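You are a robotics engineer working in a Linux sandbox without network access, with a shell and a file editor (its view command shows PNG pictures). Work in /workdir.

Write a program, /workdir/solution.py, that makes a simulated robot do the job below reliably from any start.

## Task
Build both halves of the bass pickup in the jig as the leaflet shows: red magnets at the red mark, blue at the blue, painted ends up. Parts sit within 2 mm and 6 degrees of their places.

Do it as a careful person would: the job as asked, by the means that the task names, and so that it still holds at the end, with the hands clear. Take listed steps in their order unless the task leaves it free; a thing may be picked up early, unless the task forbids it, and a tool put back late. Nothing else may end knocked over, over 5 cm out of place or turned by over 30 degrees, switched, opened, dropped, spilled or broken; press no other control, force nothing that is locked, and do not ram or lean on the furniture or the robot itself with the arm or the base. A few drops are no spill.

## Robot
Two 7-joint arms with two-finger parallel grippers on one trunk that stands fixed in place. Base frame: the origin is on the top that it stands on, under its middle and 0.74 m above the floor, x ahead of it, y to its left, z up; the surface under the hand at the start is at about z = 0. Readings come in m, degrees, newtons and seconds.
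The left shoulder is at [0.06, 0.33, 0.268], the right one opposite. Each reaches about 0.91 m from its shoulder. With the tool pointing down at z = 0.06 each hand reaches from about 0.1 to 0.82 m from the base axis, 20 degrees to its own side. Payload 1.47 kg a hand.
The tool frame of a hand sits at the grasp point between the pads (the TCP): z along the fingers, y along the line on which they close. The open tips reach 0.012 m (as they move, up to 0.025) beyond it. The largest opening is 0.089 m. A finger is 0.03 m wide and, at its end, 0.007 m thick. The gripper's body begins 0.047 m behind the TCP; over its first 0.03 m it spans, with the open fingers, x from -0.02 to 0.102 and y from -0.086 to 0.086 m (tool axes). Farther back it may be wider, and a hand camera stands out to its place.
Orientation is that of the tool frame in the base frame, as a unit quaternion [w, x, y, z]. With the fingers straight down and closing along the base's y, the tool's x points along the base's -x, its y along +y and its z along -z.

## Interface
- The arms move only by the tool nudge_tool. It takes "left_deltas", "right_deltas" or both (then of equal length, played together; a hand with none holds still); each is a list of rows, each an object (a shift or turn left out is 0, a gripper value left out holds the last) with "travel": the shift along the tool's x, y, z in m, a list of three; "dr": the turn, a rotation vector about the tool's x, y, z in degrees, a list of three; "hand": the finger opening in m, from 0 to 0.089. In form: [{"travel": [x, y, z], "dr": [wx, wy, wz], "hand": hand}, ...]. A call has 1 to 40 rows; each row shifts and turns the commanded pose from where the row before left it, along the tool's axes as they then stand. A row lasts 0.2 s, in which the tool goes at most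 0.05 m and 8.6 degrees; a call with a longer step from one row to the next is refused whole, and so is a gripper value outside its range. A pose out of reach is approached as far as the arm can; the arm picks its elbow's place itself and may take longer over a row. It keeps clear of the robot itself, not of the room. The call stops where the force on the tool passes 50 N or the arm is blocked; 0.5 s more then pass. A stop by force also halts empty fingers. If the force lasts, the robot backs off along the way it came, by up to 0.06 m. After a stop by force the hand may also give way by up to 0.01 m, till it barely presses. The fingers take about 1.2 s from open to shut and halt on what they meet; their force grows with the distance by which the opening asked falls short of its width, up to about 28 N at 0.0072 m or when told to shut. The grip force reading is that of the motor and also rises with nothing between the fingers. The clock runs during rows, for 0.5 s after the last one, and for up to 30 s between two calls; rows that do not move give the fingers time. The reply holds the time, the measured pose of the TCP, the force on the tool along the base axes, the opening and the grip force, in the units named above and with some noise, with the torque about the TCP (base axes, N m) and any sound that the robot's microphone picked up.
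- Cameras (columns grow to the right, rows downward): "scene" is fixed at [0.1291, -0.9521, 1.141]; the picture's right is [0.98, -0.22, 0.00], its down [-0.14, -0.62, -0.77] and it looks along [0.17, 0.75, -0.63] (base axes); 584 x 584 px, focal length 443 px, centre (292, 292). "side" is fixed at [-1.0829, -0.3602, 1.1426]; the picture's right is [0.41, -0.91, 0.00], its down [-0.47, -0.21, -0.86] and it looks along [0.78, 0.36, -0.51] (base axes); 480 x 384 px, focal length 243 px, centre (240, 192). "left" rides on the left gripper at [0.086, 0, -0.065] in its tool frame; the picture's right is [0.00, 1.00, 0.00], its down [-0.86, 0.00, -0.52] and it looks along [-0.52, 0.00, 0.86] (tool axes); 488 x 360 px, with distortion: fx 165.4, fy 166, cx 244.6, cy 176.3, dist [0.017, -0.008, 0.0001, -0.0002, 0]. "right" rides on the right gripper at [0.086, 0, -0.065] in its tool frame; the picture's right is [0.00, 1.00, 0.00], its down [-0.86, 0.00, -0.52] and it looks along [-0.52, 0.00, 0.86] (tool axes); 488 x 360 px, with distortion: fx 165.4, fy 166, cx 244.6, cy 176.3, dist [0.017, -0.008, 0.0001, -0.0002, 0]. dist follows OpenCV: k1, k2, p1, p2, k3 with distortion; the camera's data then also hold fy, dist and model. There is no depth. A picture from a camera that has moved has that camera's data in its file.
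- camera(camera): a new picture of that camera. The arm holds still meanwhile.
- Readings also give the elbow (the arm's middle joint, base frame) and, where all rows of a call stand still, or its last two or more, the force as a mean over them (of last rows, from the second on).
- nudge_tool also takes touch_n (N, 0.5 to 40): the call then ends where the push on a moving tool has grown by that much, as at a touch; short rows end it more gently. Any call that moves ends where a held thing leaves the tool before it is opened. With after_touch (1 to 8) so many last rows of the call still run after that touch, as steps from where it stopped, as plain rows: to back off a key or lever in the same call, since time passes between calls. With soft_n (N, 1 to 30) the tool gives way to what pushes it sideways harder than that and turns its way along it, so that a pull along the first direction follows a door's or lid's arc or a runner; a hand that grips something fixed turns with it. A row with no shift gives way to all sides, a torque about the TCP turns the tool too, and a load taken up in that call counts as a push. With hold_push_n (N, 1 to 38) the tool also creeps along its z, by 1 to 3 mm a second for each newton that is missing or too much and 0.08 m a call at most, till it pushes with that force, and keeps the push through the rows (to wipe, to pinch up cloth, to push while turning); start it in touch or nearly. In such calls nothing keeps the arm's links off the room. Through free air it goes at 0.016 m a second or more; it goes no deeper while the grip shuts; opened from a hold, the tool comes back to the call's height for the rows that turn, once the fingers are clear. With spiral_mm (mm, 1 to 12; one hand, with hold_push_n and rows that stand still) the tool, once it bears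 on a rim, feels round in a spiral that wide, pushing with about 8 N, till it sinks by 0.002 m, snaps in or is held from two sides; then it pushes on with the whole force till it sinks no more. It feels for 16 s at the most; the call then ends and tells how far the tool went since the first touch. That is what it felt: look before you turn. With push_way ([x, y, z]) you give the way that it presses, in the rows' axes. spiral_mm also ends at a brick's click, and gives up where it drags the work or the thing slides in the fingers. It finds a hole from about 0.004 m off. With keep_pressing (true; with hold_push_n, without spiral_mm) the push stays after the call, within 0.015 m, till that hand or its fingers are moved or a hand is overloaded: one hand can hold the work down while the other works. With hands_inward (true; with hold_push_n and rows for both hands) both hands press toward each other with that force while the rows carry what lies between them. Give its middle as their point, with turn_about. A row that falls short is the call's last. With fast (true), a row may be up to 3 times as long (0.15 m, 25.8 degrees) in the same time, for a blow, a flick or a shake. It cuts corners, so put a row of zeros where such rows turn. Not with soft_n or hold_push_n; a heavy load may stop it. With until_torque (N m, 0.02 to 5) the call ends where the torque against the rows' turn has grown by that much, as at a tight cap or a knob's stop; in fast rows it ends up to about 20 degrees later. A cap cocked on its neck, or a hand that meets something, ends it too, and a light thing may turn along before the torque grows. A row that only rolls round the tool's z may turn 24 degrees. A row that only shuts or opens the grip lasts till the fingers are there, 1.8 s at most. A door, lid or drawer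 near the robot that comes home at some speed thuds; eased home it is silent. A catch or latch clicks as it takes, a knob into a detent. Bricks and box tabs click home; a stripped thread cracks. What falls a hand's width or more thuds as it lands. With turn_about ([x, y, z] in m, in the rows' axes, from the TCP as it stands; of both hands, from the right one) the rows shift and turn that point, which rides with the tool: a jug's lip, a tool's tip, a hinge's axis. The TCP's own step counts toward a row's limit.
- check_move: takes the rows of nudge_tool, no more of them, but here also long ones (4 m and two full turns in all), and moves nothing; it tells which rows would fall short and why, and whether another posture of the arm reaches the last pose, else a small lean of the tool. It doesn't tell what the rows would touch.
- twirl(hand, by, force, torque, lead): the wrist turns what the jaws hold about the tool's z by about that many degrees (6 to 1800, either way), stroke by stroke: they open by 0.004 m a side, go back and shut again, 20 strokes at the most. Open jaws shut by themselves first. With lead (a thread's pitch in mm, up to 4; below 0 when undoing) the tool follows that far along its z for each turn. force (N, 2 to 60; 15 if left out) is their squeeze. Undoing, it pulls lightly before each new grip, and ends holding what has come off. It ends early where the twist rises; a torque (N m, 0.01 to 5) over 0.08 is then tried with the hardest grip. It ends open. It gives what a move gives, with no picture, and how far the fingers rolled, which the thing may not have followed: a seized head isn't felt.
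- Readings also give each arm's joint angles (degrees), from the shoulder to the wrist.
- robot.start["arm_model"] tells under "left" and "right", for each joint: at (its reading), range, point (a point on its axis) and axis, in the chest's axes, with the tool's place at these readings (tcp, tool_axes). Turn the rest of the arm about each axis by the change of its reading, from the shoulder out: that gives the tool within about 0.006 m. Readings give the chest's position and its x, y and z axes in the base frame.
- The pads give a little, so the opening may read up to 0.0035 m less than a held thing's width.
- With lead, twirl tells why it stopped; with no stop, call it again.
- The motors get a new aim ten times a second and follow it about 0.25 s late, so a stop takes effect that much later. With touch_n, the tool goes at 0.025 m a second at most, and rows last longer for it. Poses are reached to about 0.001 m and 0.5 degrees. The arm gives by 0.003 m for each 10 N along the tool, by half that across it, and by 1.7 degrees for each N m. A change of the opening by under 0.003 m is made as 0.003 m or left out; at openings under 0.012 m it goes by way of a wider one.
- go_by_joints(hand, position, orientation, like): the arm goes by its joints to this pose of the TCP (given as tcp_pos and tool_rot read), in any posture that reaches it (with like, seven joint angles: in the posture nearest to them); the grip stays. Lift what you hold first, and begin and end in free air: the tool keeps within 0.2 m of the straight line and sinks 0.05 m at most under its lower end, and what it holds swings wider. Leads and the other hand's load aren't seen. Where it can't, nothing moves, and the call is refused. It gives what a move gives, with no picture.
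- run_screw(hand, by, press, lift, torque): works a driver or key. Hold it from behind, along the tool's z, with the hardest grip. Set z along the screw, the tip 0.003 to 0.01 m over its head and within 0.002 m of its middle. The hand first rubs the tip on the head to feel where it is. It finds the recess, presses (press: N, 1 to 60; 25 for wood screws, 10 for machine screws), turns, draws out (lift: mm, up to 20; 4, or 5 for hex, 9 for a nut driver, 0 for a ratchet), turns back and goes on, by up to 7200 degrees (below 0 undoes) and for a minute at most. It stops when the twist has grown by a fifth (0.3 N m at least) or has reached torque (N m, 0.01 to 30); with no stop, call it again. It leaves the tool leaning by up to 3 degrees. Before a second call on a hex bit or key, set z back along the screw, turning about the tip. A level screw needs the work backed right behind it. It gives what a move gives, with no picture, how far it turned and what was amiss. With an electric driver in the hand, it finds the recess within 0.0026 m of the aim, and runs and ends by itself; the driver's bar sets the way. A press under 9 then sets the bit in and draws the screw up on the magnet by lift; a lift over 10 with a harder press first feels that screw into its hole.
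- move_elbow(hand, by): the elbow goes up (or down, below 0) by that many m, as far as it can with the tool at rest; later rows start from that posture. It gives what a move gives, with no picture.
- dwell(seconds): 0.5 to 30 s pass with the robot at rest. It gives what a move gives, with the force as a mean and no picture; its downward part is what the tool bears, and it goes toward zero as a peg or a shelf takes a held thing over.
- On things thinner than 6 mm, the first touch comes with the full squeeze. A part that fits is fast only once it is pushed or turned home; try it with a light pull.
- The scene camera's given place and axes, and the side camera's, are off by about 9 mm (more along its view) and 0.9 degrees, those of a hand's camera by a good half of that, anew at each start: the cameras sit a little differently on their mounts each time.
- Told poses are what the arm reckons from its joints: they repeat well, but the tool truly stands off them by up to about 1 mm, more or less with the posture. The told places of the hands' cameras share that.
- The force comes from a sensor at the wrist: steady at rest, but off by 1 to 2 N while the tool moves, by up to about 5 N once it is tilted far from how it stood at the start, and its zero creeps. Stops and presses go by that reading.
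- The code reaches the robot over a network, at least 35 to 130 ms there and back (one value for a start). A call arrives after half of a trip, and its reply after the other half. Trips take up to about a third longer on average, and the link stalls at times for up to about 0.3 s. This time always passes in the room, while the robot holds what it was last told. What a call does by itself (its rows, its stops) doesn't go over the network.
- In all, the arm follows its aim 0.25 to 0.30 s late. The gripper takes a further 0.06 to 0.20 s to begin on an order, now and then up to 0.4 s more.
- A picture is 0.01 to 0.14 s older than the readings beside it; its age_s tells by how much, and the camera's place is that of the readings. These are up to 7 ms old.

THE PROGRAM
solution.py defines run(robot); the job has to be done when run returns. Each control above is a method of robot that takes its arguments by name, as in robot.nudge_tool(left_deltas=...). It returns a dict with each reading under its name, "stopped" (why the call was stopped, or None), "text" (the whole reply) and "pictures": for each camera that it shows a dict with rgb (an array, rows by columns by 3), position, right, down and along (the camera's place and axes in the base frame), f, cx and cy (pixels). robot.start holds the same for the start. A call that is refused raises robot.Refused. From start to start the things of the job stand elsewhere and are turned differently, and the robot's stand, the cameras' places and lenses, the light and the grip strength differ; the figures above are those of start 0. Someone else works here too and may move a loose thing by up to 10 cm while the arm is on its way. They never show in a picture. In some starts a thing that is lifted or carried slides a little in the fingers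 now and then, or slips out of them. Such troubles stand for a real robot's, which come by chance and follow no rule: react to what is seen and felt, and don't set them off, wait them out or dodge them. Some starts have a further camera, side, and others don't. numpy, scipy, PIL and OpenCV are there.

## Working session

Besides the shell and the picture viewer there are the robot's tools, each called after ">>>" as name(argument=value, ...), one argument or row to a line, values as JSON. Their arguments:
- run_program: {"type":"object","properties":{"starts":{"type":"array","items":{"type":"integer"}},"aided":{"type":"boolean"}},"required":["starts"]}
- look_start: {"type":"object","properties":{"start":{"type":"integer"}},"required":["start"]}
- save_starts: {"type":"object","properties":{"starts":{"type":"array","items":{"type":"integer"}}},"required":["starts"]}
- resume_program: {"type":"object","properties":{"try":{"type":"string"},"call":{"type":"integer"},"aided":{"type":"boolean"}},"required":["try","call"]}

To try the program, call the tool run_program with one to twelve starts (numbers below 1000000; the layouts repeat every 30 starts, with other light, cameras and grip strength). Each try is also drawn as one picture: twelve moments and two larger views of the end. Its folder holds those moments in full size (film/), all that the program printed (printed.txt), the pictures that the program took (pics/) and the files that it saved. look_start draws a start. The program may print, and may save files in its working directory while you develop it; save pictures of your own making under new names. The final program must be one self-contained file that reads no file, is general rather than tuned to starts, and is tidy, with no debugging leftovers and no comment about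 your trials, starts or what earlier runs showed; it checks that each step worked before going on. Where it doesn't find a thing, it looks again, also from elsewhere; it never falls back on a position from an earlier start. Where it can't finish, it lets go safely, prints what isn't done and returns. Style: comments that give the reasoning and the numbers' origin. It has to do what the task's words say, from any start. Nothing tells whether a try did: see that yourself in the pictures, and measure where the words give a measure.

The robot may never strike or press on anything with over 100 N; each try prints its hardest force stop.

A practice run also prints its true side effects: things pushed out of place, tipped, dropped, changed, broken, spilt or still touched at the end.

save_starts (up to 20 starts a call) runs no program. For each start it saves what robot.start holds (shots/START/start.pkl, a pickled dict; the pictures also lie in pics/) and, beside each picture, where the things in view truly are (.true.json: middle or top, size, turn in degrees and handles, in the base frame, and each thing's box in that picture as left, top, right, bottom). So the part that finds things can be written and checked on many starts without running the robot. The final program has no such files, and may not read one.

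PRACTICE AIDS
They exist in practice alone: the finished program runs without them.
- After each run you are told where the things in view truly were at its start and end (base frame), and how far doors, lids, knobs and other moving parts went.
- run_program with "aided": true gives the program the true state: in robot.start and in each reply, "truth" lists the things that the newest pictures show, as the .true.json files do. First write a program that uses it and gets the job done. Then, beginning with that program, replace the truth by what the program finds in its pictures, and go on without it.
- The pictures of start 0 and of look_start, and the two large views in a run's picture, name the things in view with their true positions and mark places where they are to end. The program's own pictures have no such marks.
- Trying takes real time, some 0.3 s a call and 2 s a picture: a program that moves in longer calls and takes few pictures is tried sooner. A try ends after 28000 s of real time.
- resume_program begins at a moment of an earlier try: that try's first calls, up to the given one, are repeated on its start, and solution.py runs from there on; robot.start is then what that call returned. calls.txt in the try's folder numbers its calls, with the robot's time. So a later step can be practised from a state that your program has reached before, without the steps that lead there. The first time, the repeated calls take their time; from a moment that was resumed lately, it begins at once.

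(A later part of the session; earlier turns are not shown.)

```bash
cd /workdir; cat src/f_job.py; cat src/dev3.py; cat mk.sh lg.sh ed.py
```

```text
# --------------------------------------------------------------------------- the job

HOVER = 0.048       # finger tips at this height clear everything on the bench
STATIONS = {"left": (0.02, 0.155, 0.29, 0.425), "right": (-0.115, -0.25, -0.385, -0.52)}
SWEEPS = ((0.285, 0.0), (0.23, 0.04), (0.31, -0.04))    # the camera's x and a sideways shift, by turns
PATIENCE = 5       # setbacks in all
# Where to try next, in mm along the tool's x and y, if a part lands on a rim. The chamfers
# catch 1.3 mm, and the camera is least sure along x.
SEARCH = ((0, 0), (0, 0), (1.4, 0), (-1.4, 0), (0, 1.2), (0, -1.2), (2.6, 0), (-2.6, 0))


def survey_pose(arm, x, y):
    """Leaning by 15 degrees, the camera looks nearly straight down from 0.245 m and takes in
    a strip 0.3 m deep. The fingers stay above the clutter at the bench's ends."""
    axes = pointing_down(0) @ about_y(15)
    return Pose([x - (axes @ arm.eye)[0], y, 0.16], axes)


def looking_at(point, yaw, z):
    """A pose from which the camera sees a point clear of the fingers."""
    axes = pointing_down(yaw)
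    return Pose(point - axes[:, 0] * 0.03, axes).at_height(z)


class Job:
    def __init__(self, robot):
        self.arms = [Arm(robot, side) for side in ("left", "right")]
        self.bench = Bench(self.arms)
        self.busy = self.arms[0]        # the arm that is at work; the other one waits aside
        self.load = self.grip = None    # what it holds, and how
        self.sweeps = self.fumbles = 0

    # ---- taking turns

    def other(self, arm):
        return self.arms[arm is self.arms[0]]

    def park(self, arm):
        if abs(arm.aim.p[1]) < 0.6 or arm.aim.p[2] < 0.24:
            arm.go(Pose([0.2, 0.62 * arm.outward, 0.25], pointing_down(60 * arm.outward)))

    def use(self, arm):
        self.park(self.other(arm))
        self.busy = arm

    def attempt(self, arm, tool):
        """Note a pose as failed; the caller strikes it out again once it has worked."""
        self.bench.failed.append((arm, tool))

    def worked(self):
        self.bench.failed.pop()

    # ---- looking

    def sweep(self):
        """Pictures along the whole bench, from other places each time."""
        x, shift = SWEEPS[self.sweeps % len(SWEEPS)]
        self.sweeps += 1
        views = []
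        for arm, order in ((self.busy, 1), (self.other(self.busy), -1)):
            self.use(arm)
            for y in STATIONS[arm.side][::order]:
                arm.go(survey_pose(arm, x, y + shift), hand=OPEN)
                views.append(arm.look())
        return views

    def calibrate(self, arm):
        """The cameras sit up to a centimetre off their told places. Seen from three sides
        and heights, the jig's labels tell by how much."""
        self.use(arm)
        views = []
        for yaw, z in ((0, 0.08), (90 * arm.outward, 0.07), (180, 0.10)):
            poses = [looking_at(self.bench.jig.p, yaw + swing, z) for swing in (0, 30, -30)]
            arm.go(min(poses, key=lambda pose: max(strain(arm, pose), 3)), hand=OPEN)
            views.append(arm.look())
        jig = calibrate_on(views, self.bench.jig)
        if jig.match < 0.8:
            arm.mount = np.zeros(6)
            raise Setback(f"the {arm.side} camera could not be calibrated")
        self.bench.jig, arm.calibrated = jig, True

    def find_jig(self, views):
        guesses = [guess for guess in map(jig_in, views) if guess]
        for guess in guesses + [self.bench.jig] * bool(self.bench.jig):
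            close = nearest_views(views, guess.p)
            pose = best_fit(close, flat_shape("jig"), around(guess), leeway(4, 4, 2, 0, 0, 3))
            if pose.match > 0.6 or not close[0].arm.calibrated:
                self.bench.jig = (pose if close[0].arm.calibrated else guess).at_height(JIG_TOP)
                return
        raise Setback("the jig is not in sight")

    def sight_jig(self, view):
        """The jig in a close picture. What is measured against it in the same picture is
        free of the errors in the arm's readings."""
        jig = best_fit([view], flat_shape("jig"), around(self.bench.jig), leeway(3, 3, 1, 0.3, 0.3, 2))
        if jig.match < 0.6 or jig.seen < 0.2:
            raise Setback("the jig is not where it was")
        self.bench.jig = jig.levelled().at_height(JIG_TOP)
        return jig

    def sight_coil(self, view, jig, half):
        """Follow a coil within the play of its nest."""
        bench, top = self.bench, UP * TOP["coil"]
        coil = fit([view], flat_shape("coil", bench.open_holes(half)), jig @ bench.coils[half].shifted(top),
                   leeway(0.7, 0.7, 0.2, 0, 0, 1), (2.5, 1.5, 1.5))
        if coil.match > 0.5:
            bench.coils[half] = (jig.inv() @ coil).levelled().at_height(0)

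    def take_stock(self):
        """Find the jig, the stand and every part that is not in its place yet."""
        bench, views = self.bench, self.sweep()
        self.find_jig(views)
        for arm in (self.busy, self.other(self.busy)):
            if not arm.calibrated:
                self.calibrate(arm)
        self.audit()
        wanted = {slot.kind for slot in bench.slots if not slot.filled}
        found = find_holed(views) + (find_plates(views) if "plate" in wanted else [])
        bench.stand = find_stand(views) or bench.stand
        for colour in wanted & set(COLOURS):
            found += find_magnets(views, colour, bench.floor_under)
        seated = [(slot.kind, bench.jig(bench.place_of(slot).p)) for slot in bench.slots if slot.filled]
        bench.loose = [thing for thing in found if thing.kind in wanted and not any(
            kind == thing.kind and np.linalg.norm(point - thing.pose.p) < 0.006 for kind, point in seated)]

    def is_seated(self, view, jig, slot):
        """Whether a picture shows the slot's part in its place, well within 2 mm and 6 degrees."""
        bench = self.bench
        if slot.kind in COLOURS:
            want = jig @ bench.place_of(slot)
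            pose = fit([view], magnet_shape(slot.kind), want, leeway(1, 1), (2.5, 1.5, 1.5))
        else:
            want = jig @ Pose(NEST[slot.half] + UP * TOP[slot.kind])
            holes = bench.open_holes(slot.half) if slot.kind == "coil" else ()
            pose = fit([view], flat_shape(slot.kind, holes), want, leeway(1.5, 1.5, 1, 2, 2, 3))
        off = want.inv() @ pose
        good = pose.match > 0.5 and abs(off.p).max() < 1.6 * MM and off.tilt < 3 and abs(off.yaw) < 4
        if good and slot.kind == "coil":
            self.sight_coil(view, jig, slot.half)
        return good

    def audit(self):
        """Look at each half again, and reopen the slots whose part shows and is not in its place."""
        for half in COLOURS:
            slots = [slot for slot in self.bench.slots if slot.half == half and slot.filled]
            hidden = {"cover": ("plate", "coil", half), "plate": ()}.get(slots[-1].kind if slots else "", ("plate",))
            doubtful = [slot for slot in slots if slot.kind not in hidden]
            # Seen along the row, a magnet that stands on the coil would pass for one in the next hole.
            poses = [looking_at(self.bench.jig(NEST[half]), self.bench.jig.yaw + yaw, 0.085) for yaw in (50, 130, 230, 310)]
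            choices = sorted(itertools.product(self.arms, poses), key=lambda choice: (
                strain(*choice) + 3 * (choice[0] is not self.busy) + choice[0].twist_to(choice[1]) / 100))
            for arm, pose in choices[:2]:       # a doubt has to stand from a second side
                if doubtful:
                    self.use(arm)
                    arm.go(pose, hand=OPEN)
                    view = arm.look()
                    jig = self.sight_jig(view)
                    doubtful = [slot for slot in doubtful if not self.is_seated(view, jig, slot)]
            for slot in doubtful:
                print(f"{slot} is no longer in its place")
                slot.filled = False

    # ---- taking

    def sight_part(self, views, thing):
        """A loose part from close by, just before it is taken."""
        if thing.kind in COLOURS:
            loose = leeway(0, 3, 3, 8) if thing.lies else leeway(3, 3)
            pose = best_fit(views, magnet_shape(thing.kind, thing.lies), around(thing.pose), loose)
        else:
            pose = fit_flat(views, thing.kind, thing.pose)
        if pose.match < 0.5:
            raise Setback(f"a {thing.kind} part is not where it was")
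        thing.pose = pose

    def close_on(self, arm, thing, grip):
        """Slide the open fingers along the thing and shut them. Returns the grip as it came out."""
        hold = thing.pose @ grip.held.inv()
        arm.move(hold.backed((hold.inv() @ arm.aim).p[2] * -1))
        arm.feel(hold, 4, slow=0.010)
        if (hold.inv() @ arm.pose).p[2] < -3.5 * MM:
            raise Setback(f"the fingers met something on their way to a {thing.kind} part")
        held = arm.pose.inv() @ thing.pose
        arm.grip(0)
        if not -4 * MM < arm.opening - grip.width < 2 * MM:     # the pads give by up to 3.5 mm
            arm.grip(max(grip.opening, arm.opening + 6 * MM))
            raise Setback(f"the fingers did not get hold of a {thing.kind} part")
        grip = copy.copy(grip)      # shutting has centred and squared the thing between the pads
        grip.held = Pose([held.p[0], grip.held.p[1], held.p[2]], grip.held.R)
        return grip

    def take(self, plan):
        arm, thing, grip = plan.arm, plan.thing, plan.grip
        self.use(arm)
        thing.pose.R = plan.pose.R
        hold = thing.pose @ grip.held.inv()
        self.attempt(arm, hold)
        rise = max(HOVER - hold(grip.fingers)[:, 2].min(), 0.022)
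        arm.go(hold.backed(rise / -hold.R[2, 2]), then=[hold], hand=grip.opening)
        self.sight_part([arm.look()], thing)
        self.grip, self.load, self.fumbles = self.close_on(arm, thing, grip), thing, 0
        self.bench.loose.remove(thing)
        self.worked()
        # A magnet has to come straight out of its hole.
        arm.move(arm.aim.raised(0.02), step=0.01)

    def hand_over(self):
        """No single hand can stand a lying magnet up over the coil. So one hand holds it out
        aslant, and the other takes its painted end as if it stood."""
        giver, taker = self.busy, self.other(self.busy)
        giver.go(Pose([0.28, 0, 0.10], pointing_down(90 * giver.outward) @ about_y(50)))
        thing, grip = Thing(self.load.kind, giver.pose @ self.grip.held), from_above(self.load.kind, AT_EDGE)
        hold = thing.pose @ grip.held.inv()
        taker.go(hold.backed(0.10), then=[hold], hand=grip.opening)
        try:
            views = []
            for back in (0.06, 0.014):      # two pictures along the way in give the depth, too
                taker.move((thing.pose @ grip.held.inv()).backed(back), step=0.02)
                views.append(taker.look())
                pose = best_fit(views, magnet_shape(thing.kind), around(thing.pose), leeway(2, 2, 2))
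                if pose.match < 0.5:
                    raise Setback("the magnet is not where the other hand should hold it")
                thing.pose = pose
            grip = self.close_on(taker, thing, grip)
        except Setback:
            taker.move(taker.aim.backed(0.10), step=0.02)
            raise
        self.busy, self.grip, self.load = taker, grip, Thing(thing.kind, thing.pose.levelled())
        giver.grip(grip.opening)
        giver.move(giver.aim.backed(0.08), step=0.02)
        self.park(giver)

    # ---- placing

    def sight_load(self, view, doubt):
        """Where the load sits in the hand. Mostly as it was taken, but it may have slid."""
        kind, held = self.load.kind, self.grip.held
        if view.arm.opening < self.grip.width - 4 * MM:
            raise Setback(f"a {kind} part has slipped out of the hand")
        shape = loose_shape(kind, body=True)
        if kind in COLOURS:
            # One view can't tell a magnet's depth, and a shadow on it looks like a shift. So
            # the grip's own figures stand until a miss gives reason to doubt them.
            pose = fit([view], shape, view.tool @ held, leeway(0.2, 0.2), (1.5, 1.5))
            slides = [held.varied([x * MM, 0, 0, 0, np.radians(pitch), 0])
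                      for x in (0, 3, -3) for pitch in (0, 12, -12)] * doubt
            loose = leeway(1.5, 0.4, 0, 0, 5)
        else:
            pose = fit([view], shape, view.tool @ held, leeway(1, 1, 1, 0.3, 0.3, 1))
            slides = [held.shifted([x * MM, 0, z * MM]) for x in (0, 4, -4) for z in (0, 3, -3)]
            loose = leeway(3, 3, 3, 3, 8, 2)
        if pose.match < 0.8 and slides:
            slid = best_fit([view], shape, [view.tool @ slide for slide in slides], loose)
            pose = slid if slid.match > pose.match + 0.15 else pose
        if pose.match < 0.4 and kind not in COLOURS:
            raise Setback(f"a {kind} part does not sit in the hand as it should")
        return view.tool.inv() @ pose

    def let_go(self, opening):
        arm = self.busy
        arm.grip(opening)
        self.load = None
        arm.move(arm.aim.raised(0.012), step=0.01)

    def try_in(self, slot, spin, attempt):
        """Line the load up by sight and lower it by touch. Returns whether it went in."""
        arm, kind = self.busy, slot.kind
        view = arm.look()
        held = self.sight_load(view, attempt > 0)
        view = view.past(kind, held)
        jig = self.sight_jig(view)
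        if kind in COLOURS:
            self.sight_coil(view, jig, slot.half)
        goal = (jig @ self.bench.place_of(slot).spun(spin)).raised(LET_GO[kind]) @ held.inv()
        goal = goal.shifted(about_z(goal.yaw)[:, :2] @ SEARCH[attempt] * MM)
        drop = RIM[kind] - LET_GO[kind]
        arm.settle(goal.raised(drop + 2 * MM))
        # A magnet is let go on its way down; the rest is set down, and the arm gives 2 mm at 7 N.
        beyond = 0 if kind in COLOURS else 2.5 * MM
        arm.feel(arm.aim.at_height(goal.p[2] - beyond), 7, step=MM)
        short = arm.pose.p[2] - goal.p[2]
        if short < 1.8 * MM:
            return True
        arm.move(arm.aim.at_height(goal.p[2] + max(drop, short) + 0.007), step=0.01)
        if kind in COLOURS and short > drop + 1.5 * MM and not attempt:      # it has slid down
            self.grip.held = self.grip.held.shifted([0, 0, min(short - drop, 6 * MM)])
        return False

    def seat(self, slot):
        """Carry the load to its slot, put it in and check it."""
        arm, bench, kind = self.busy, self.bench, slot.kind
        _, target = bench.easiest(arm, self.grip, self.load, bench.ways_in(self.load, slot))
        if target is None:
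            raise Setback(f"the way is not free for {slot}")
        spin = round(((bench.jig @ bench.place_of(slot)).inv() @ target).yaw)
        goal = target @ self.grip.held.inv()
        self.attempt(arm, goal)
        arm.go(goal.raised(RIM[kind] - LET_GO[kind] + 0.008), then=[goal])
        self.worked()
        if not any(self.try_in(slot, spin, attempt) for attempt in range(len(SEARCH))):
            raise Setback(f"{slot} would not go in")
        self.let_go(self.grip.width + 0.007)
        slot.filled = True      # if in doubt, until the audit says otherwise from two sides
        arm.move(Pose(arm.aim.p - arm.aim.R[:, 0] * 0.02, arm.aim.R).at_height(TRAVEL_Z), hand=0.05)
        view = arm.look()
        jig = self.sight_jig(view)
        if kind in COLOURS:
            self.sight_coil(view, jig, slot.half)
        if not self.is_seated(view, jig, slot):
            raise Setback(f"{slot} does not seem to sit right")

    def put_aside(self):
        arm, bench, thing = self.busy, self.bench, self.load
        _, target = bench.easiest(arm, self.grip, thing, bench.spare_places(thing))
        if target is None:
            raise Setback("there is no spare place")
        goal = target @ self.grip.held.inv()
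        self.attempt(arm, goal)
        arm.go(goal.raised(0.025), then=[goal])
        self.worked()
        self.sight_jig(arm.look().past(thing.kind, self.grip.held))
        arm.feel(goal.raised(-0.004), 3, slow=0.012)
        self.let_go(self.grip.width + 0.007)
        thing.pose, target.match = target, 1.0
        bench.loose.append(thing)

    # ---- the whole

    def advance(self, slot):
        """One move toward filling a slot."""
        if not self.load:
            plan, slot = self.bench.best_plan(slot, self.busy)
            self.take(plan)
        if slot is None or self.load.kind != slot.kind or self.fumbles > 2:
            self.put_aside()
            return
        if self.load.lies:
            self.hand_over()
        self.seat(slot)

    def recover(self):
        """After a setback: get clear, and look again at whatever may have changed."""
        for arm in self.arms:
            if arm.aim.p[2] < TRAVEL_Z:
                arm.move(arm.aim.backed(0.02), arm.aim.backed(0.02).at_height(0.11), step=0.02)
        arm = self.busy
        if self.load:
            arm.send([{}] * 3)      # time for empty fingers to shut
            if arm.opening < self.grip.width - 4 * MM:
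                self.load = None
        if not self.load:
            self.take_stock()
            return
        self.fumbles += 1
        self.use(arm)
        views = []
        for shift in (0.06, -0.06):
            y = self.bench.jig.p[1] + shift
            arm.go(survey_pose(arm, SWEEPS[self.fumbles % len(SWEEPS)][0], y))
            views.append(arm.look())
        self.find_jig(views)

    def build(self):
        for _ in range(PATIENCE):
            try:
                self.recover()
                while not all(slot.filled for slot in self.bench.slots):
                    self.advance(next(slot for slot in self.bench.slots if not slot.filled))
                self.audit()
                if all(slot.filled for slot in self.bench.slots):
                    return
            except Setback as setback:
                print(f"{setback}; looking again")

    def finish(self):
        """Leave nothing in the hands, and the hands clear of the work."""
        for step in ([self.put_aside] if self.load else []) + [lambda: self.park(self.busy)]:
            try:
                step()
            except Setback as setback:
                print(setback)


def run(robot):
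    job = Job(robot)
    job.build()
    job.finish()
    missing = [str(slot) for slot in job.bench.slots if not slot.filled]
    print("Not done: " + "; ".join(missing) if missing else "Both halves are built.")


# ---- development wrapper
import pickle, time, sys, traceback
LOG=[]; _T0=time.time(); _F=open('dbg.txt','w')
def dbg(*a): print(*a,file=_F,flush=True)
def mm(v): return np.round(np.asarray(v)*1000,1).tolist()
def ps(P): return '%s yaw %.1f tilt %.1f'%(mm(P.p),P.yaw,P.tilt)+(' m %.2f s %.2f'%(P.match,getattr(P,'seen',-1)) if hasattr(P,'match') else '')
_NAMES={'plate':'plate','coil':'wound','cover':'cover','red':'north','blue':'south','jig':'jig'}
_S={'truth':None,'job':None}
def tr(kind,pose):
    T=[t for t in _S['truth'] or [] if _NAMES[kind] in t['name']]
    if not T: return ''
    c=pose([0,0,-SIZE[kind][2]/2]); t=min(T,key=lambda t:np.linalg.norm(t['centre']-c))
    return 'TRUE d %s yaw %s tilt %s'%(mm(c-t['centre']),t['yaw'],t['tilt'])
def _look(self):
    o=self.robot.camera(camera=self.side); v=View(o['pictures'][self.side],self); _S['truth']=o.get('truth')
    j=_S['job']; tag=sys._getframe(1).f_code.co_name
    rep={k:x for k,x in self.reply.items() if k not in('pictures','truth','arm_model')}
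    st=dict(mount=self.mount.copy(),eye=self.eye,jig=j.bench.jig and (j.bench.jig.p,j.bench.jig.R),load=j.load and (j.load.kind,j.grip.held.p,j.grip.held.R),
            coils={k:(c.p,c.R) for k,c in j.bench.coils.items()},filled=[s.filled for s in j.bench.slots])
    o=dict(o); o['state']=st; LOG.append((tag,self.side,rep,o)); dbg('  look #%d %s t %.0f'%(len(LOG)-1,tag,self.reply['clock'])); return v
Arm.look=_look
def _wrap(cls,name,after):
    f=getattr(cls,name)
    def g(self,*a,**k):
        try: r=f(self,*a,**k)
        except Setback as e:
            if cls is Job: dbg('  !!',name,e)
            raise
        after(self,r,*a,**k); return r
    setattr(cls,name,g)
def _rel(s): return 'p %s f %s w %.1f'%(mm(s.pose.p),s.force.tolist(),s.opening*1000)
_wrap(Arm,'settle',lambda s,r,goal:dbg('    settle miss',mm((goal.inv()@s.pose).p),'%.2f'%(goal.inv()@s.pose).yaw))
_wrap(Arm,'feel',lambda s,r,pose,*a,**k:dbg('    feel',r,'short',mm((pose.inv()@s.pose).p),_rel(s)))
_wrap(Arm,'grip',lambda s,r,*a:dbg('    grip',_rel(s)))
_re=Arm.raise_elbow
def _e(s):
    j,t,p=s.joints,s.reply['clock'],s.pose.p; _re(s)
    if s.reply['clock']!=t: dbg('    ELBOW',s.side,j.round().tolist(),s.joints.round().tolist(),'dt %.1f'%(s.reply['clock']-t),mm(s.pose.p-p),s.reply['stopped'])
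Arm.raise_elbow=_e
_wrap(Arm,'repose',lambda s,r,*a:dbg('    REPOSE',s.side))
_wrap(Job,'sight_jig',lambda s,r,v:dbg('    jig',ps(r)))
_wrap(Job,'sight_coil',lambda s,r,v,j,h:dbg('    coil',h,mm(s.bench.coils[h].p-NEST[h]),'%.2f'%s.bench.coils[h].yaw,'m %.2f s %.2f'%(_S['fit'].match,_S['fit'].seen)))
_wrap(Job,'sight_part',lambda s,r,v,t:dbg('    part',ps(t.pose),tr(t.kind,t.pose)))
_wrap(Job,'sight_load',lambda s,r,v,d:dbg('    load',ps(r),'m %.2f'%_S['fit'].match,'blind',tr(s.load.kind,v.tool@s.grip.held)))
_wrap(Job,'try_in',lambda s,r,sl,sp,a:dbg('    TRY',sl.kind,a,r))
_wrap(Job,'close_on',lambda s,r,a,t,g:dbg('    held',ps(r.held)))
_wrap(Job,'calibrate',lambda s,r,a:dbg('  cal',a.side,mm(a.mount[:3]),np.degrees(a.mount[3:]).round(2),ps(s.bench.jig)))
_wrap(Job,'take_stock',lambda s,r:[dbg('  loose',t.kind,ps(t.pose)) for t in s.bench.loose])
_wrap(Job,'is_seated',lambda s,r,v,j,sl:dbg('    seated',sl,r,'off',ps((j@s.bench.place_of(sl)).inv()@_S['seat']),'m %.2f s %.2f'%(_S['seat'].match,_S['seat'].seen),tr(sl.kind,_S['seat'])))
_wrap(Bench,'best_plan',lambda s,r,sl,b:dbg('PLAN',sl,'ASIDE' if r[1] is None else '',r[0].arm.side,r[0].thing.kind,'cost %.1f drawback %.1f'%(r[0].cost,r[0].grip.drawback),ps(r[0].pose),'real %.0f'%(time.time()-_T0)))
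for _n in('hand_over','seat','put_aside','take','audit','recover'): _wrap(Job,_n,lambda s,r,*a,_n=_n:dbg('  done',_n))
_fit=fit
def fit(*a,**k):
    r=_fit(*a,**k); _S['fit']=r
    if sys._getframe(1).f_code.co_name=='is_seated': _S['seat']=r
    return r
_init=Job.__init__
class _P:
    def __init__(s,r): s.r=r
    def __getattr__(s,n):
        f=getattr(s.r,n)
        if n not in('go_by_joints','move_elbow','nudge_tool'): return f
        def g(**k):
            try: o=f(**k)
            except s.r.Refused as e: dbg('    REFUSED',n,str(e)[:300]); raise
            if o['stopped'] and 'touch_n' not in k: dbg('    STOP',o['stopped'][:200],'t',o['clock'])
            return o
        return g
def _i(s,r): _init(s,_P(r)); _S['job']=s
Job.__init__=_i
_run=run
def run(robot):
    try: _run(robot)
    except Exception: dbg(traceback.format_exc()); print(traceback.format_exc())
    pickle.dump(LOG,open('log.pkl','wb')); dbg('END real %.0f'%(time.time()-_T0))
#!/bin/bash
# mk.sh [dev]
cd /workdir; cat src/{a_head,b_arm,c_view,d_find,e_plan,f_job}.py > solution.py
[ "$1" = dev ] && cat src/dev3.py >> solution.py
python3 -m py_compile solution.py && wc -l solution.py
#!/bin/bash
# compact log
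grep -v "look #\|    jig\|    coil \|  done\|  loose" runs/$1/dbg.txt | sed 's/ at the red mark/@R/;s/ at the blue mark/@B/;s/yaw /y/g;s/tilt /t/g;s/, /,/g;s/  */ /g' | cut -c1-${2:-150}
def sub(path,a,b):
    path='src/'+path+'.py'
    s=open(path).read(); assert s.count(a)==1,(path,a,s.count(a)); open(path,'w').write(s.replace(a,b))
def between(path,a,b,new):
    path='src/'+path+'.py'
    s=open(path).read(); i=s.index(a); j=s.index(b,i) if b else len(s); open(path,'w').write(s[:i]+new+s[j:])
```

View /workdir/start0/pics/000_scene.png

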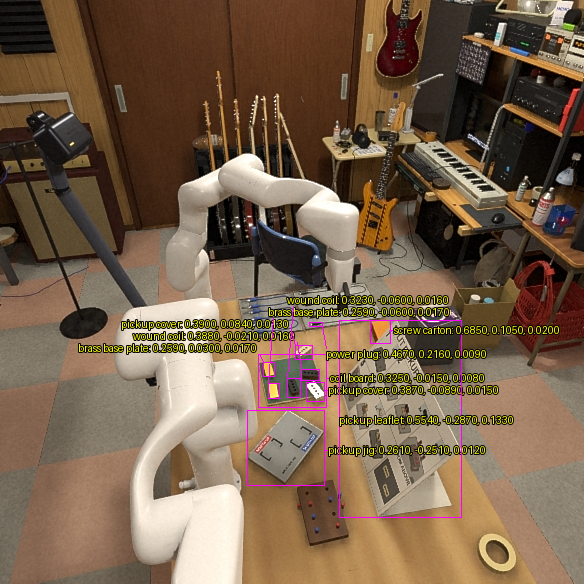

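```bash
cd /workdir; cat vt2.py; cat t3.py; cat t5.py; ls runs | tail -12; grep -n "PLAN\|!!\|STOP\|loose" runs/019_start10/dbg.txt | cut -c1-170 | head -70
```

```text
from vt import *
import sys,time
G=load(['a_head','b_arm','c_view','d_find','e_plan','f_job']); globals().update(G)
def ps(P): return '%s yaw %.1f tilt %.1f'%((P.p*1000).round(1).tolist(),P.yaw,P.tilt)+(' m %.2f s %.2f'%(P.match,getattr(P,'seen',-1)) if hasattr(P,'match') else '')
def logviews(run):
    out=[]
    for i,(tag,side,rep,o) in enumerate(pickle.load(open(f'runs/{run}/log.pkl','rb'))):
        a=FA(side); st=o['state']; a.mount=st['mount']; a.eye=st['eye']; Arm.read(a,rep)
        v=View(o['pictures'][side],a); v.tag=tag; v.truth=o.get('truth'); v.st=st; v.i=i; v.run=run
        v.jig=st['jig'] and Pose(*st['jig']); v.kind=st['load'] and st['load'][0]; v.held=st['load'] and Pose(*st['load'][1:])
        v.coils={k:Pose(*c) for k,c in st['coils'].items()}
        out.append(v)
    return out
def crop(v,point,r=30,k=6,items=(),gain=1):
    u=v.project(np.array(point)).round().astype(int); u=np.clip(u,r,[488-r,360-r])
    im=draw(v,items,k,(u[0]-r,u[1]-r,u[0]+r,u[1]+r),gain)
    cv2.putText(im,'%s#%d'%(v.run[3:],v.i),(3,14),0,.45,(0,255,255),1); return im
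from t2 import *
NAMES={'plate':'plate','coil':'wound','cover':'cover','red':'north','blue':'south'}
def report(things,T):
    used=set(); out=[]
    for th in things:
        c=th.pose([0,0,-SIZE[th.kind][2]/2]); C=[t for t in T if NAMES[th.kind] in t['name']]
        t=min(C,key=lambda t:np.linalg.norm(t['centre']-c)); d=(c-t['centre'])*1000
        ok=np.linalg.norm(d)<8
        if ok: used.add(id(t))
        bad=not ok or abs(th.pose.tilt-t['tilt'])>3 or np.linalg.norm(d)>3 or th.pose.match<.6
        if bad: print('  ',th.kind,'m %.2f'%th.pose.match,('d %s tilt %.0f/%d'%(d.round(1),th.pose.tilt,t['tilt']) if ok else 'FALSE %s'%c.round(3)))
        out.append('%s%.0f'%(th.kind[:3],th.pose.match*100))
    print('  ',' '.join(out))
    for t in T:
        if any(n in t['name'] for n in NAMES.values()) and id(t) not in used: print('   MISSED',t['name'],t['centre'],t['tilt'])
if __name__=='__main__':
  for s in (0,5,10,11,15,19,20,23,28):
    V,J,T=prep(s); print('==',s)
    S=[v for v in V if v.tag=='s0']
    t0=time.time(); st=find_stand(S)
    def floor(p):
        if np.linalg.norm((st(STAND_HOLES)-p)[:,:2],axis=1).min()<.004: return STAND_HOLE_FLOOR
        return max([0]+[b.top for b in (Box('stand',st),Box('jig',J)) if b.distance(p)[0]<.002])
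    th=find_holed(S); t1=time.time(); th+=find_plates(S); t2=time.time(); th+=find_magnets(S,'red',floor)+find_magnets(S,'blue',floor); t3=time.time()
    report(th,T); print('   t %.1f %.1f %.1f'%(t1-t0,t2-t1,t3-t2))
# offline planner check on the true layouts
from vt import *
import time,sys
G=load(['a_head','b_arm','c_view','d_find','e_plan']); globals().update(G)
class A:
    def __init__(s,side,y): s.side=side; s.column=np.array([.06,y]); s.aim=Pose([.2,y*2,.25],pointing_down(0))
NAMES={'plate':'plate','coil':'wound','cover':'cover','red':'north','blue':'south'}
def allthings(s):
    T={}
    for t in things(s): T[(t['name'],tuple(np.round(t['centre'],2)))]=t
    return list(T.values())
rng=np.random.default_rng(0)
for s in range(30):
    T=allthings(s); arms=[A('L',.33),A('R',-.33)]; B=Bench(arms)
    j=[t for t in T if 'jig' in t['name']][0]; B.jig=Pose([*j['centre'][:2],.018],about_z(j['yaw']))
    ins=[t['centre'] for t in T if 'pole' in t['name'] and abs(t['centre'][2]-.022)<.002]
    best=None
    for x in(.26,.31):
        for y in np.arange(-.5,-.2,.05):
            P=Pose([x,y,.018],about_z(90)); e=sum(np.linalg.norm((P(STAND_HOLES)-c)[:,:2],axis=1).min() for c in ins)
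            if best is None or e<best[0]: best=e,P
    B.stand=best[1]
    for t in T:
        for k,n in NAMES.items():
            if n in t['name']:
                c=np.array(t['centre'])
                if k in COLOURS and t['tilt']>45:
                    a=rng.uniform(0,360); P=lying(c+about_z(a)[:,0]*.00725,a)
                else: P=Pose(c+UP*SIZE[k][2]/2,about_z(t['yaw']))
                P.match=1; B.loose.append(Thing(k,P))
    leaf=[t for t in T if 'leaflet' in t['name']]
    busy=arms[0]; out=[]; t0=time.time(); lm=1
    for slot in B.slots:
        try: plan,sl=B.best_plan(slot,busy)
        except Setback as e: out.append('--'); slot.filled=True; continue
        busy=plan.arm; B.loose.remove(plan.thing)
        tools=[plan.pose@plan.grip.held.inv()]
        if sl and not plan.thing.lies: tools.append(B.easiest(busy,plan.grip,plan.thing,B.ways_in(plan.thing,slot))[1]@plan.grip.held.inv())
        slot.filled=True
        if leaf:
            Lf=Pose([*leaf[0]['centre'][:2],0],about_z(leaf[0]['yaw']+90)).inv()
            for tool in tools:
                q=Lf(tool(HAND)); q=q[abs(q[:,1])<.25]
                if len(q): lm=min(lm,(-.096+.73*q[:,2]-q[:,0]).min())
        out.append('%s%s%s%.0f%s'%(busy.side,'~'*plan.thing.lies,'' if sl else '!',plan.cost,'(%d)'%plan.grip.drawback if plan.grip.drawback else ''))
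    print(s,' '.join(out),'leaf %.0f t %.1f'%(lm*1000,time.time()-t0))
015_start23
015_start28
015_start5
016_start10
016_start19
016_start21
017_start0
017_start19
018_start19
019_start10
019_start19
019_start21
31:  loose cover [387.4, 139.8, 22.3] yaw 84.4 tilt 0.0 m 1.00 s 0.95
32:  loose cover [334.3, 299.2, 18.5] yaw 129.1 tilt 8.0 m 1.00 s 1.00
33:  loose coil [323.4, 139.7, 23.7] yaw 95.1 tilt 0.0 m 0.96 s 1.00
34:  loose coil [256.7, 324.7, 15.4] yaw 163.7 tilt 0.0 m 0.95 s 1.00
35:  loose plate [259.5, 139.6, 17.0] yaw 88.0 tilt 0.0 m 1.00 s 1.00
36:  loose plate [259.6, 229.8, 17.5] yaw 93.1 tilt 0.0 m 1.00 s 1.00
37:  loose blue [335.4, -202.1, 32.0] yaw -0.0 tilt 0.0 m 0.95 s -1.00
38:  loose blue [335.2, -234.2, 32.0] yaw -0.0 tilt 0.0 m 0.91 s -1.00
39:  loose blue [283.3, -266.0, 32.0] yaw 0.0 tilt 0.0 m 0.83 s -1.00
40:  loose blue [259.7, -326.6, 20.0] yaw 0.0 tilt 0.0 m 0.81 s -1.00
41:  loose red [283.6, -201.9, 32.0] yaw -0.0 tilt 0.0 m 0.88 s -1.00
42:  loose red [335.2, -266.1, 32.0] yaw -0.0 tilt 0.0 m 0.86 s -1.00
43:  loose red [335.3, -298.2, 32.0] yaw 0.0 tilt 0.0 m 0.82 s -1.00
44:  loose red [283.3, -233.8, 32.0] yaw -0.0 tilt 0.0 m 0.74 s -1.00
45:  loose red [271.1, -67.1, 22.0] yaw -45.2 tilt 90.0 m 0.65 s 1.00
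46:  loose red [302.0, -111.9, 4.0] yaw 119.5 tilt 90.0 m 0.56 s 1.00
47:  loose red [277.4, -63.8, 22.0] yaw 119.5 tilt 90.0 m 0.50 s 1.00
49:PLAN a plate at the red mark ASIDE left red cost 13.7 drawback 1.0 [277.4, -63.8, 22.0] yaw 119.5 tilt 90.0 real 174
55:  !! close_on the fingers did not get hold of a red part
56:  !! take the fingers did not get hold of a red part
73:  loose cover [387.0, 139.9, 22.9] yaw 84.3 tilt 0.0 m 1.00 s 0.92
74:  loose cover [334.4, 298.9, 18.4] yaw 129.1 tilt 7.8 m 1.00 s 1.00
75:  loose coil [256.7, 324.5, 15.6] yaw 163.7 tilt 0.0 m 0.98 s 1.00
76:  loose coil [323.1, 140.1, 24.4] yaw 95.0 tilt 0.0 m 0.97 s 1.00
77:  loose plate [259.1, 229.8, 17.9] yaw 92.9 tilt 0.0 m 1.00 s 1.00
78:  loose plate [259.2, 139.9, 17.9] yaw 88.2 tilt 0.0 m 1.00 s 1.00
79:  loose blue [283.1, -266.1, 32.0] yaw -0.0 tilt 0.0 m 0.95 s -1.00
80:  loose blue [335.4, -234.4, 32.0] yaw -0.0 tilt 0.0 m 0.95 s -1.00
81:  loose blue [335.6, -202.5, 32.0] yaw -0.0 tilt 0.0 m 0.88 s -1.00
82:  loose blue [259.7, -326.5, 20.0] yaw -0.0 tilt 0.0 m 0.85 s -1.00
83:  loose red [335.8, -298.4, 32.0] yaw -0.0 tilt 0.0 m 0.97 s -1.00
84:  loose red [335.4, -266.3, 32.0] yaw -0.0 tilt 0.0 m 0.82 s -1.00
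85:  loose red [283.5, -201.9, 32.0] yaw -0.0 tilt 0.0 m 0.81 s -1.00
86:  loose red [283.6, -234.2, 32.0] yaw -0.0 tilt 0.0 m 0.77 s -1.00
87:  loose red [273.5, -63.6, 22.0] yaw -84.8 tilt 90.0 m 0.54 s 1.00
88:  loose red [278.4, -65.6, 22.0] yaw 49.5 tilt 90.0 m 0.50 s 1.00
90:PLAN a plate at the red mark  right plate cost 0.5 drawback 0.0 [259.1, 229.8, 17.9] yaw -87.1 tilt 0.0 real 324
108:PLAN a plate at the blue mark  right plate cost 0.1 drawback 0.0 [259.2, 139.9, 17.9] yaw -91.8 tilt 0.0 real 393
126:PLAN a coil at the red mark ASIDE right coil cost 0.2 drawback 0.0 [323.1, 140.1, 24.4] yaw -85.0 tilt 0.0 real 446
138:PLAN a coil at the red mark ASIDE right coil cost 0.0 drawback 0.0 [263.3, -8.2, 34.0] yaw -62.4 tilt 0.0 real 496
150:PLAN a coil at the red mark ASIDE right coil cost 0.0 drawback 0.0 [263.3, -8.0, 34.0] yaw -62.2 tilt 0.0 real 538
162:PLAN a coil at the red mark ASIDE right coil cost 0.0 drawback 0.0 [263.3, -8.3, 34.0] yaw -62.1 tilt 0.0 real 582
174:PLAN a coil at the red mark ASIDE right coil cost 0.0 drawback 0.0 [263.3, -8.9, 34.0] yaw -62.1 tilt 0.0 real 627
186:PLAN a coil at the red mark ASIDE right coil cost 0.0 drawback 0.0 [263.2, -8.6, 34.0] yaw -62.2 tilt 0.0 real 672
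198:PLAN a coil at the red mark ASIDE right coil cost 0.0 drawback 0.0 [263.2, -8.5, 34.0] yaw -62.2 tilt 0.0 real 712
210:PLAN a coil at the red mark ASIDE right coil cost 0.0 drawback 0.0 [263.5, -8.4, 34.0] yaw -62.1 tilt 0.0 real 754
222:PLAN a coil at the red mark ASIDE right coil cost 0.0 drawback 0.0 [263.2, -8.5, 34.0] yaw -62.2 tilt 0.0 real 791
234:PLAN a coil at the red mark ASIDE right coil cost 0.0 drawback 0.0 [263.5, -8.6, 34.0] yaw -62.1 tilt 0.0 real 820
246:PLAN a coil at the red mark ASIDE right coil cost 0.0 drawback 0.0 [263.5, -8.6, 34.0] yaw -62.1 tilt 0.0 real 846
258:PLAN a coil at the red mark ASIDE right coil cost 0.0 drawback 0.0 [263.6, -8.7, 34.0] yaw -62.2 tilt 0.0 real 875
270:PLAN a coil at the red mark ASIDE right coil cost 0.0 drawback 0.0 [263.6, -8.7, 34.0] yaw -62.1 tilt 0.0 real 906
282:PLAN a coil at the red mark ASIDE right coil cost 0.0 drawback 0.0 [263.4, -8.5, 34.0] yaw -62.1 tilt 0.0 real 937
294:PLAN a coil at the red mark ASIDE right coil cost 0.0 drawback 0.0 [263.2, -8.7, 34.0] yaw -62.1 tilt 0.0 real 967
306:PLAN a coil at the red mark ASIDE right coil cost 0.0 drawback 0.0 [263.4, -8.9, 34.0] yaw -62.1 tilt 0.0 real 1008
318:PLAN a coil at the red mark ASIDE right coil cost 0.0 drawback 0.0 [263.7, -8.7, 34.0] yaw -62.1 tilt 0.0 real 1047
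330:PLAN a coil at the red mark ASIDE right coil cost 0.0 drawback 0.0 [263.3, -8.6, 34.0] yaw -62.1 tilt 0.0 real 1081
342:PLAN a coil at the red mark ASIDE right coil cost 0.0 drawback 0.0 [263.6, -8.8, 34.0] yaw -62.1 tilt 0.0 real 1116
354:PLAN a coil at the red mark ASIDE right coil cost 0.0 drawback 0.0 [263.6, -8.3, 34.0] yaw -62.1 tilt 0.0 real 1164
366:PLAN a coil at the red mark ASIDE right coil cost 0.0 drawback 0.0 [263.4, -8.5, 34.0] yaw -62.1 tilt 0.0 real 1206
378:PLAN a coil at the red mark ASIDE right coil cost 0.0 drawback 0.0 [263.7, -8.5, 34.0] yaw -62.1 tilt 0.0 real 1250
390:PLAN a coil at the red mark ASIDE right coil cost 0.0 drawback 0.0 [263.5, -8.5, 34.0] yaw -62.1 tilt 0.0 real 1297
402:PLAN a coil at the red mark ASIDE right coil cost 0.0 drawback 0.0 [263.7, -8.6, 34.0] yaw -62.1 tilt 0.0 real 1340
414:PLAN a coil at the red mark ASIDE right coil cost 0.0 drawback 0.0 [263.5, -8.7, 34.0] yaw -62.1 tilt 0.0 real 1388
426:PLAN a coil at the red mark ASIDE right coil cost 0.0 drawback 0.0 [263.4, -8.7, 34.0] yaw -62.2 tilt 0.0 real 1442
438:PLAN a coil at the red mark  right coil cost 0.0 drawback 0.0 [263.6, -8.7, 34.0] yaw -62.1 tilt 0.0 real 1492
457:PLAN a coil at the blue mark  right coil cost 1.9 drawback 0.0 [256.7, 324.5, 15.6] yaw 163.7 tilt 0.0 real 1557
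476:PLAN a red magnet at the red mark  right red cost 0.2 drawback 0.0 [335.8, -298.4, 32.0] yaw 150.0 tilt 0.0 real 1649
497:PLAN a red magnet at the red mark  right red cost 0.6 drawback 0.0 [283.5, -201.9, 32.0] yaw 120.0 tilt 0.0 real 1710
517:PLAN a red magnet at the red mark  right red cost 0.6 drawback 0.0 [335.4, -266.3, 32.0] yaw 150.0 tilt 0.0 real 1765
537:PLAN a red magnet at the red mark  right red cost 0.7 drawback 0.0 [283.6, -234.2, 32.0] yaw 120.0 tilt 0.0 real 1812
```

```bash
cd /workdir; grep -n "PLAN\|!!\|STOP\|loose" runs/019_start19/dbg.txt | cut -c1-170 | head -70; echo; grep -n "PLAN\|!!\|STOP\|loose" runs/019_start21/dbg.txt | cut -c1-170 | head -50
```

```text
25:  loose cover [392.4, 270.9, 21.6] yaw 7.1 tilt 16.6 m 1.00 s 0.96
26:  loose cover [386.2, 138.9, 22.1] yaw 84.1 tilt 0.0 m 1.00 s 0.97
27:  loose coil [329.2, 107.2, 23.9] yaw 61.2 tilt 0.0 m 0.98 s 1.00
28:  loose coil [314.8, 286.6, 22.2] yaw 81.8 tilt 12.2 m 0.96 s 1.00
29:  loose plate [258.2, 229.4, 18.4] yaw 92.8 tilt 0.0 m 1.00 s 1.00
30:  loose plate [258.2, 139.4, 17.6] yaw 88.0 tilt 0.0 m 0.88 s 1.00
31:  loose blue [282.8, -298.5, 32.0] yaw -0.0 tilt 0.0 m 0.97 s -1.00
32:  loose blue [335.0, -234.9, 32.0] yaw -0.0 tilt 0.0 m 0.97 s -1.00
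33:  loose blue [282.7, -266.6, 32.0] yaw 0.0 tilt 0.0 m 0.96 s -1.00
34:  loose blue [362.4, -235.9, 20.0] yaw -0.0 tilt 0.0 m 0.90 s -1.00
35:  loose blue [325.1, -31.1, 22.0] yaw 63.4 tilt 90.0 m 0.65 s 1.00
36:  loose blue [314.2, 29.2, 22.0] yaw -51.9 tilt 90.0 m 0.58 s 1.00
37:  loose red [283.0, -202.5, 32.0] yaw -0.0 tilt 0.0 m 1.00 s -1.00
38:  loose red [334.7, -299.0, 32.0] yaw 0.0 tilt 0.0 m 1.00 s -1.00
39:  loose red [282.9, -234.5, 32.0] yaw -0.0 tilt 0.0 m 0.97 s -1.00
40:  loose red [334.8, -266.9, 32.0] yaw -0.0 tilt 0.0 m 0.91 s -1.00
41:  loose red [227.6, -52.9, 22.0] yaw 69.3 tilt 90.0 m 0.48 s 1.00
42:  loose red [232.3, -115.6, 22.0] yaw 141.7 tilt 90.0 m 0.48 s 1.00
44:PLAN a plate at the red mark  left plate cost 6.5 drawback 2.0 [258.2, 229.4, 18.4] yaw 92.8 tilt 0.0 real 183
62:PLAN a plate at the blue mark  left plate cost 6.5 drawback 2.0 [258.2, 139.4, 17.6] yaw 88.0 tilt 0.0 real 249
75:    STOP stopped in row 1 (left hand): the force on the tool passed its limit at 50 N (the readings are from after the stop); the commanded pose is now the measured on
76:  !! seat the left arm was stopped: stopped in row 1 (left hand): the force on the tool passed its limit at 50 N (the readings are from after the stop)
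103:PLAN a coil at the red mark  left coil cost 0.2 drawback 0.0 [314.8, 286.6, 22.2] yaw 81.8 tilt 12.2 real 356
122:PLAN a coil at the blue mark  left coil cost 0.2 drawback 0.0 [329.2, 107.2, 23.9] yaw 61.2 tilt 0.0 real 421
141:PLAN a red magnet at the red mark  left red cost 0.0 drawback 0.0 [283.0, -202.5, 32.0] yaw 90.0 tilt 0.0 real 488
168:PLAN a red magnet at the red mark  left red cost 0.1 drawback 0.0 [282.9, -234.5, 32.0] yaw 90.0 tilt 0.0 real 554
188:PLAN a red magnet at the red mark  left red cost 0.5 drawback 0.0 [334.8, -266.9, 32.0] yaw 150.0 tilt 0.0 real 609
208:PLAN a red magnet at the red mark  left red cost 0.7 drawback 0.0 [334.7, -299.0, 32.0] yaw 105.0 tilt 0.0 real 658
228:PLAN a blue magnet at the blue mark  left blue cost 0.1 drawback 0.0 [335.0, -234.9, 32.0] yaw 90.0 tilt 0.0 real 715
248:PLAN a blue magnet at the blue mark  left blue cost 0.1 drawback 0.0 [282.7, -266.6, 32.0] yaw 90.0 tilt 0.0 real 764
303:PLAN a blue magnet at the blue mark  left blue cost 0.1 drawback 0.0 [282.8, -298.5, 32.0] yaw 90.0 tilt 0.0 real 872
323:PLAN a blue magnet at the blue mark  left blue cost 6.4 drawback 3.0 [362.4, -235.9, 20.0] yaw -0.0 tilt 0.0 real 911
344:PLAN a cover at the red mark  left cover cost 1.4 drawback 0.0 [392.4, 270.9, 21.6] yaw 7.1 tilt 16.6 real 968
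363:PLAN a cover at the blue mark  left cover cost 2.8 drawback 0.0 [386.2, 138.9, 22.1] yaw 84.1 tilt 0.0 real 1071

27:  loose coil [273.5, -59.8, 24.9] yaw 95.2 tilt 0.0 m 0.88 s 0.70
28:  loose coil [249.8, 133.7, 15.6] yaw 24.6 tilt 0.0 m 0.85 s 1.00
29:  loose cover [337.0, -61.3, 24.8] yaw 84.2 tilt 0.0 m 0.85 s 0.84
30:  loose cover [331.1, 95.7, 18.2] yaw 54.4 tilt 9.0 m 0.84 s 1.00
31:  loose plate [209.7, -60.0, 18.8] yaw 87.9 tilt 0.0 m 0.99 s 0.67
32:  loose plate [208.3, 30.4, 19.0] yaw 92.2 tilt 0.0 m 0.78 s 1.00
33:  loose blue [233.3, -497.5, 32.0] yaw -0.0 tilt 0.0 m 1.00 s -1.00
34:  loose blue [314.7, -423.5, 20.0] yaw -0.0 tilt 0.0 m 0.88 s -1.00
35:  loose blue [285.5, -433.4, 32.0] yaw -0.0 tilt 0.0 m 0.85 s -1.00
36:  loose blue [180.1, -463.1, 4.0] yaw -6.7 tilt 90.0 m 0.62 s 1.00
37:  loose blue [324.5, -251.2, 20.0] yaw -0.0 tilt 0.0 m 0.60 s -1.00
38:  loose blue [267.5, -239.4, 22.0] yaw -42.9 tilt 90.0 m 0.52 s 1.00
39:  loose red [315.4, -507.2, 20.0] yaw -0.0 tilt 0.0 m 0.87 s -1.00
40:  loose red [233.6, -401.4, 32.0] yaw -0.0 tilt 0.0 m 0.85 s -1.00
41:  loose red [342.2, -477.1, 4.0] yaw 4.1 tilt 90.0 m 0.66 s 1.00
42:  loose red [201.5, -375.3, 20.0] yaw -0.0 tilt 0.0 m 0.50 s -1.00
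43:  loose red [255.0, -142.3, 22.0] yaw -93.9 tilt 90.0 m 0.49 s 1.00
45:PLAN a plate at the red mark ASIDE left plate cost 0.3 drawback 0.0 [209.7, -60.0, 18.8] yaw -92.1 tilt 0.0 real 169
57:PLAN a plate at the red mark ASIDE left plate cost 0.0 drawback 0.0 [310.2, -164.1, 20.0] yaw -6.4 tilt 0.0 real 242
63:  !! close_on the fingers did not get hold of a plate part
64:  !! take the fingers did not get hold of a plate part
79:  loose cover [330.2, 95.4, 19.3] yaw 54.0 tilt 9.3 m 0.98 s 1.00
80:  loose coil [272.8, -61.0, 26.2] yaw 95.0 tilt 0.0 m 0.86 s 1.00
81:  loose coil [249.0, 132.9, 15.9] yaw 24.7 tilt 0.0 m 0.84 s 1.00
82:  loose cover [336.2, -61.1, 24.4] yaw 83.5 tilt 0.0 m 0.79 s 0.97
83:  loose plate [311.6, -154.2, 21.3] yaw 174.2 tilt 0.0 m 0.99 s 1.00
84:  loose plate [207.0, 30.2, 18.9] yaw 93.2 tilt 0.0 m 0.64 s 0.87
85:  loose blue [233.4, -497.7, 32.0] yaw 0.0 tilt 0.0 m 0.98 s -1.00
86:  loose blue [314.3, -424.0, 20.0] yaw -0.0 tilt 0.0 m 0.94 s -1.00
87:  loose blue [285.2, -433.8, 32.0] yaw -0.0 tilt 0.0 m 0.91 s -1.00
88:  loose blue [180.1, -463.8, 4.0] yaw -4.6 tilt 90.0 m 0.65 s 1.00
89:  loose red [233.6, -401.7, 32.0] yaw 0.0 tilt 0.0 m 0.79 s -1.00
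90:  loose red [316.0, -507.6, 20.0] yaw 0.0 tilt 0.0 m 0.67 s -1.00
91:  loose red [201.8, -375.6, 20.0] yaw -0.0 tilt 0.0 m 0.67 s -1.00
92:  loose red [342.8, -476.3, 4.0] yaw 172.7 tilt 90.0 m 0.60 s 1.00
93:  loose red [196.9, -140.3, 22.0] yaw -162.5 tilt 90.0 m 0.56 s 1.00
94:  loose red [257.2, -147.3, 22.0] yaw 153.8 tilt 90.0 m 0.56 s 1.00
95:  loose red [197.9, -130.3, 22.0] yaw -39.7 tilt 90.0 m 0.46 s 1.00
97:PLAN a plate at the red mark ASIDE left red cost 8.2 drawback 1.0 [257.2, -147.3, 22.0] yaw 153.8 tilt 90.0 real 339
100:  !! sight_part a red part is not where it was
101:  !! take a red part is not where it was
117:  loose cover [334.7, -60.4, 23.4] yaw 84.1 tilt 0.0 m 0.89 s 0.90
118:  loose coil [271.5, -60.0, 25.3] yaw 94.8 tilt 0.0 m 0.88 s 0.74
119:  loose cover [331.2, 95.8, 18.5] yaw 53.9 tilt 10.5 m 0.87 s 1.00
120:  loose coil [249.9, 133.7, 15.1] yaw 24.6 tilt 0.0 m 0.81 s 1.00
121:  loose plate [312.2, -153.5, 21.1] yaw 174.1 tilt 0.0 m 1.00 s 1.00
122:  loose plate [208.8, 30.1, 18.2] yaw 91.4 tilt 0.0 m 0.67 s 1.00
123:  loose blue [285.7, -433.3, 32.0] yaw -0.0 tilt 0.0 m 1.00 s -1.00
124:  loose blue [233.3, -497.2, 32.0] yaw 0.0 tilt 0.0 m 0.99 s -1.00
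125:  loose blue [314.6, -423.4, 20.0] yaw -0.0 tilt 0.0 m 0.95 s -1.00
```

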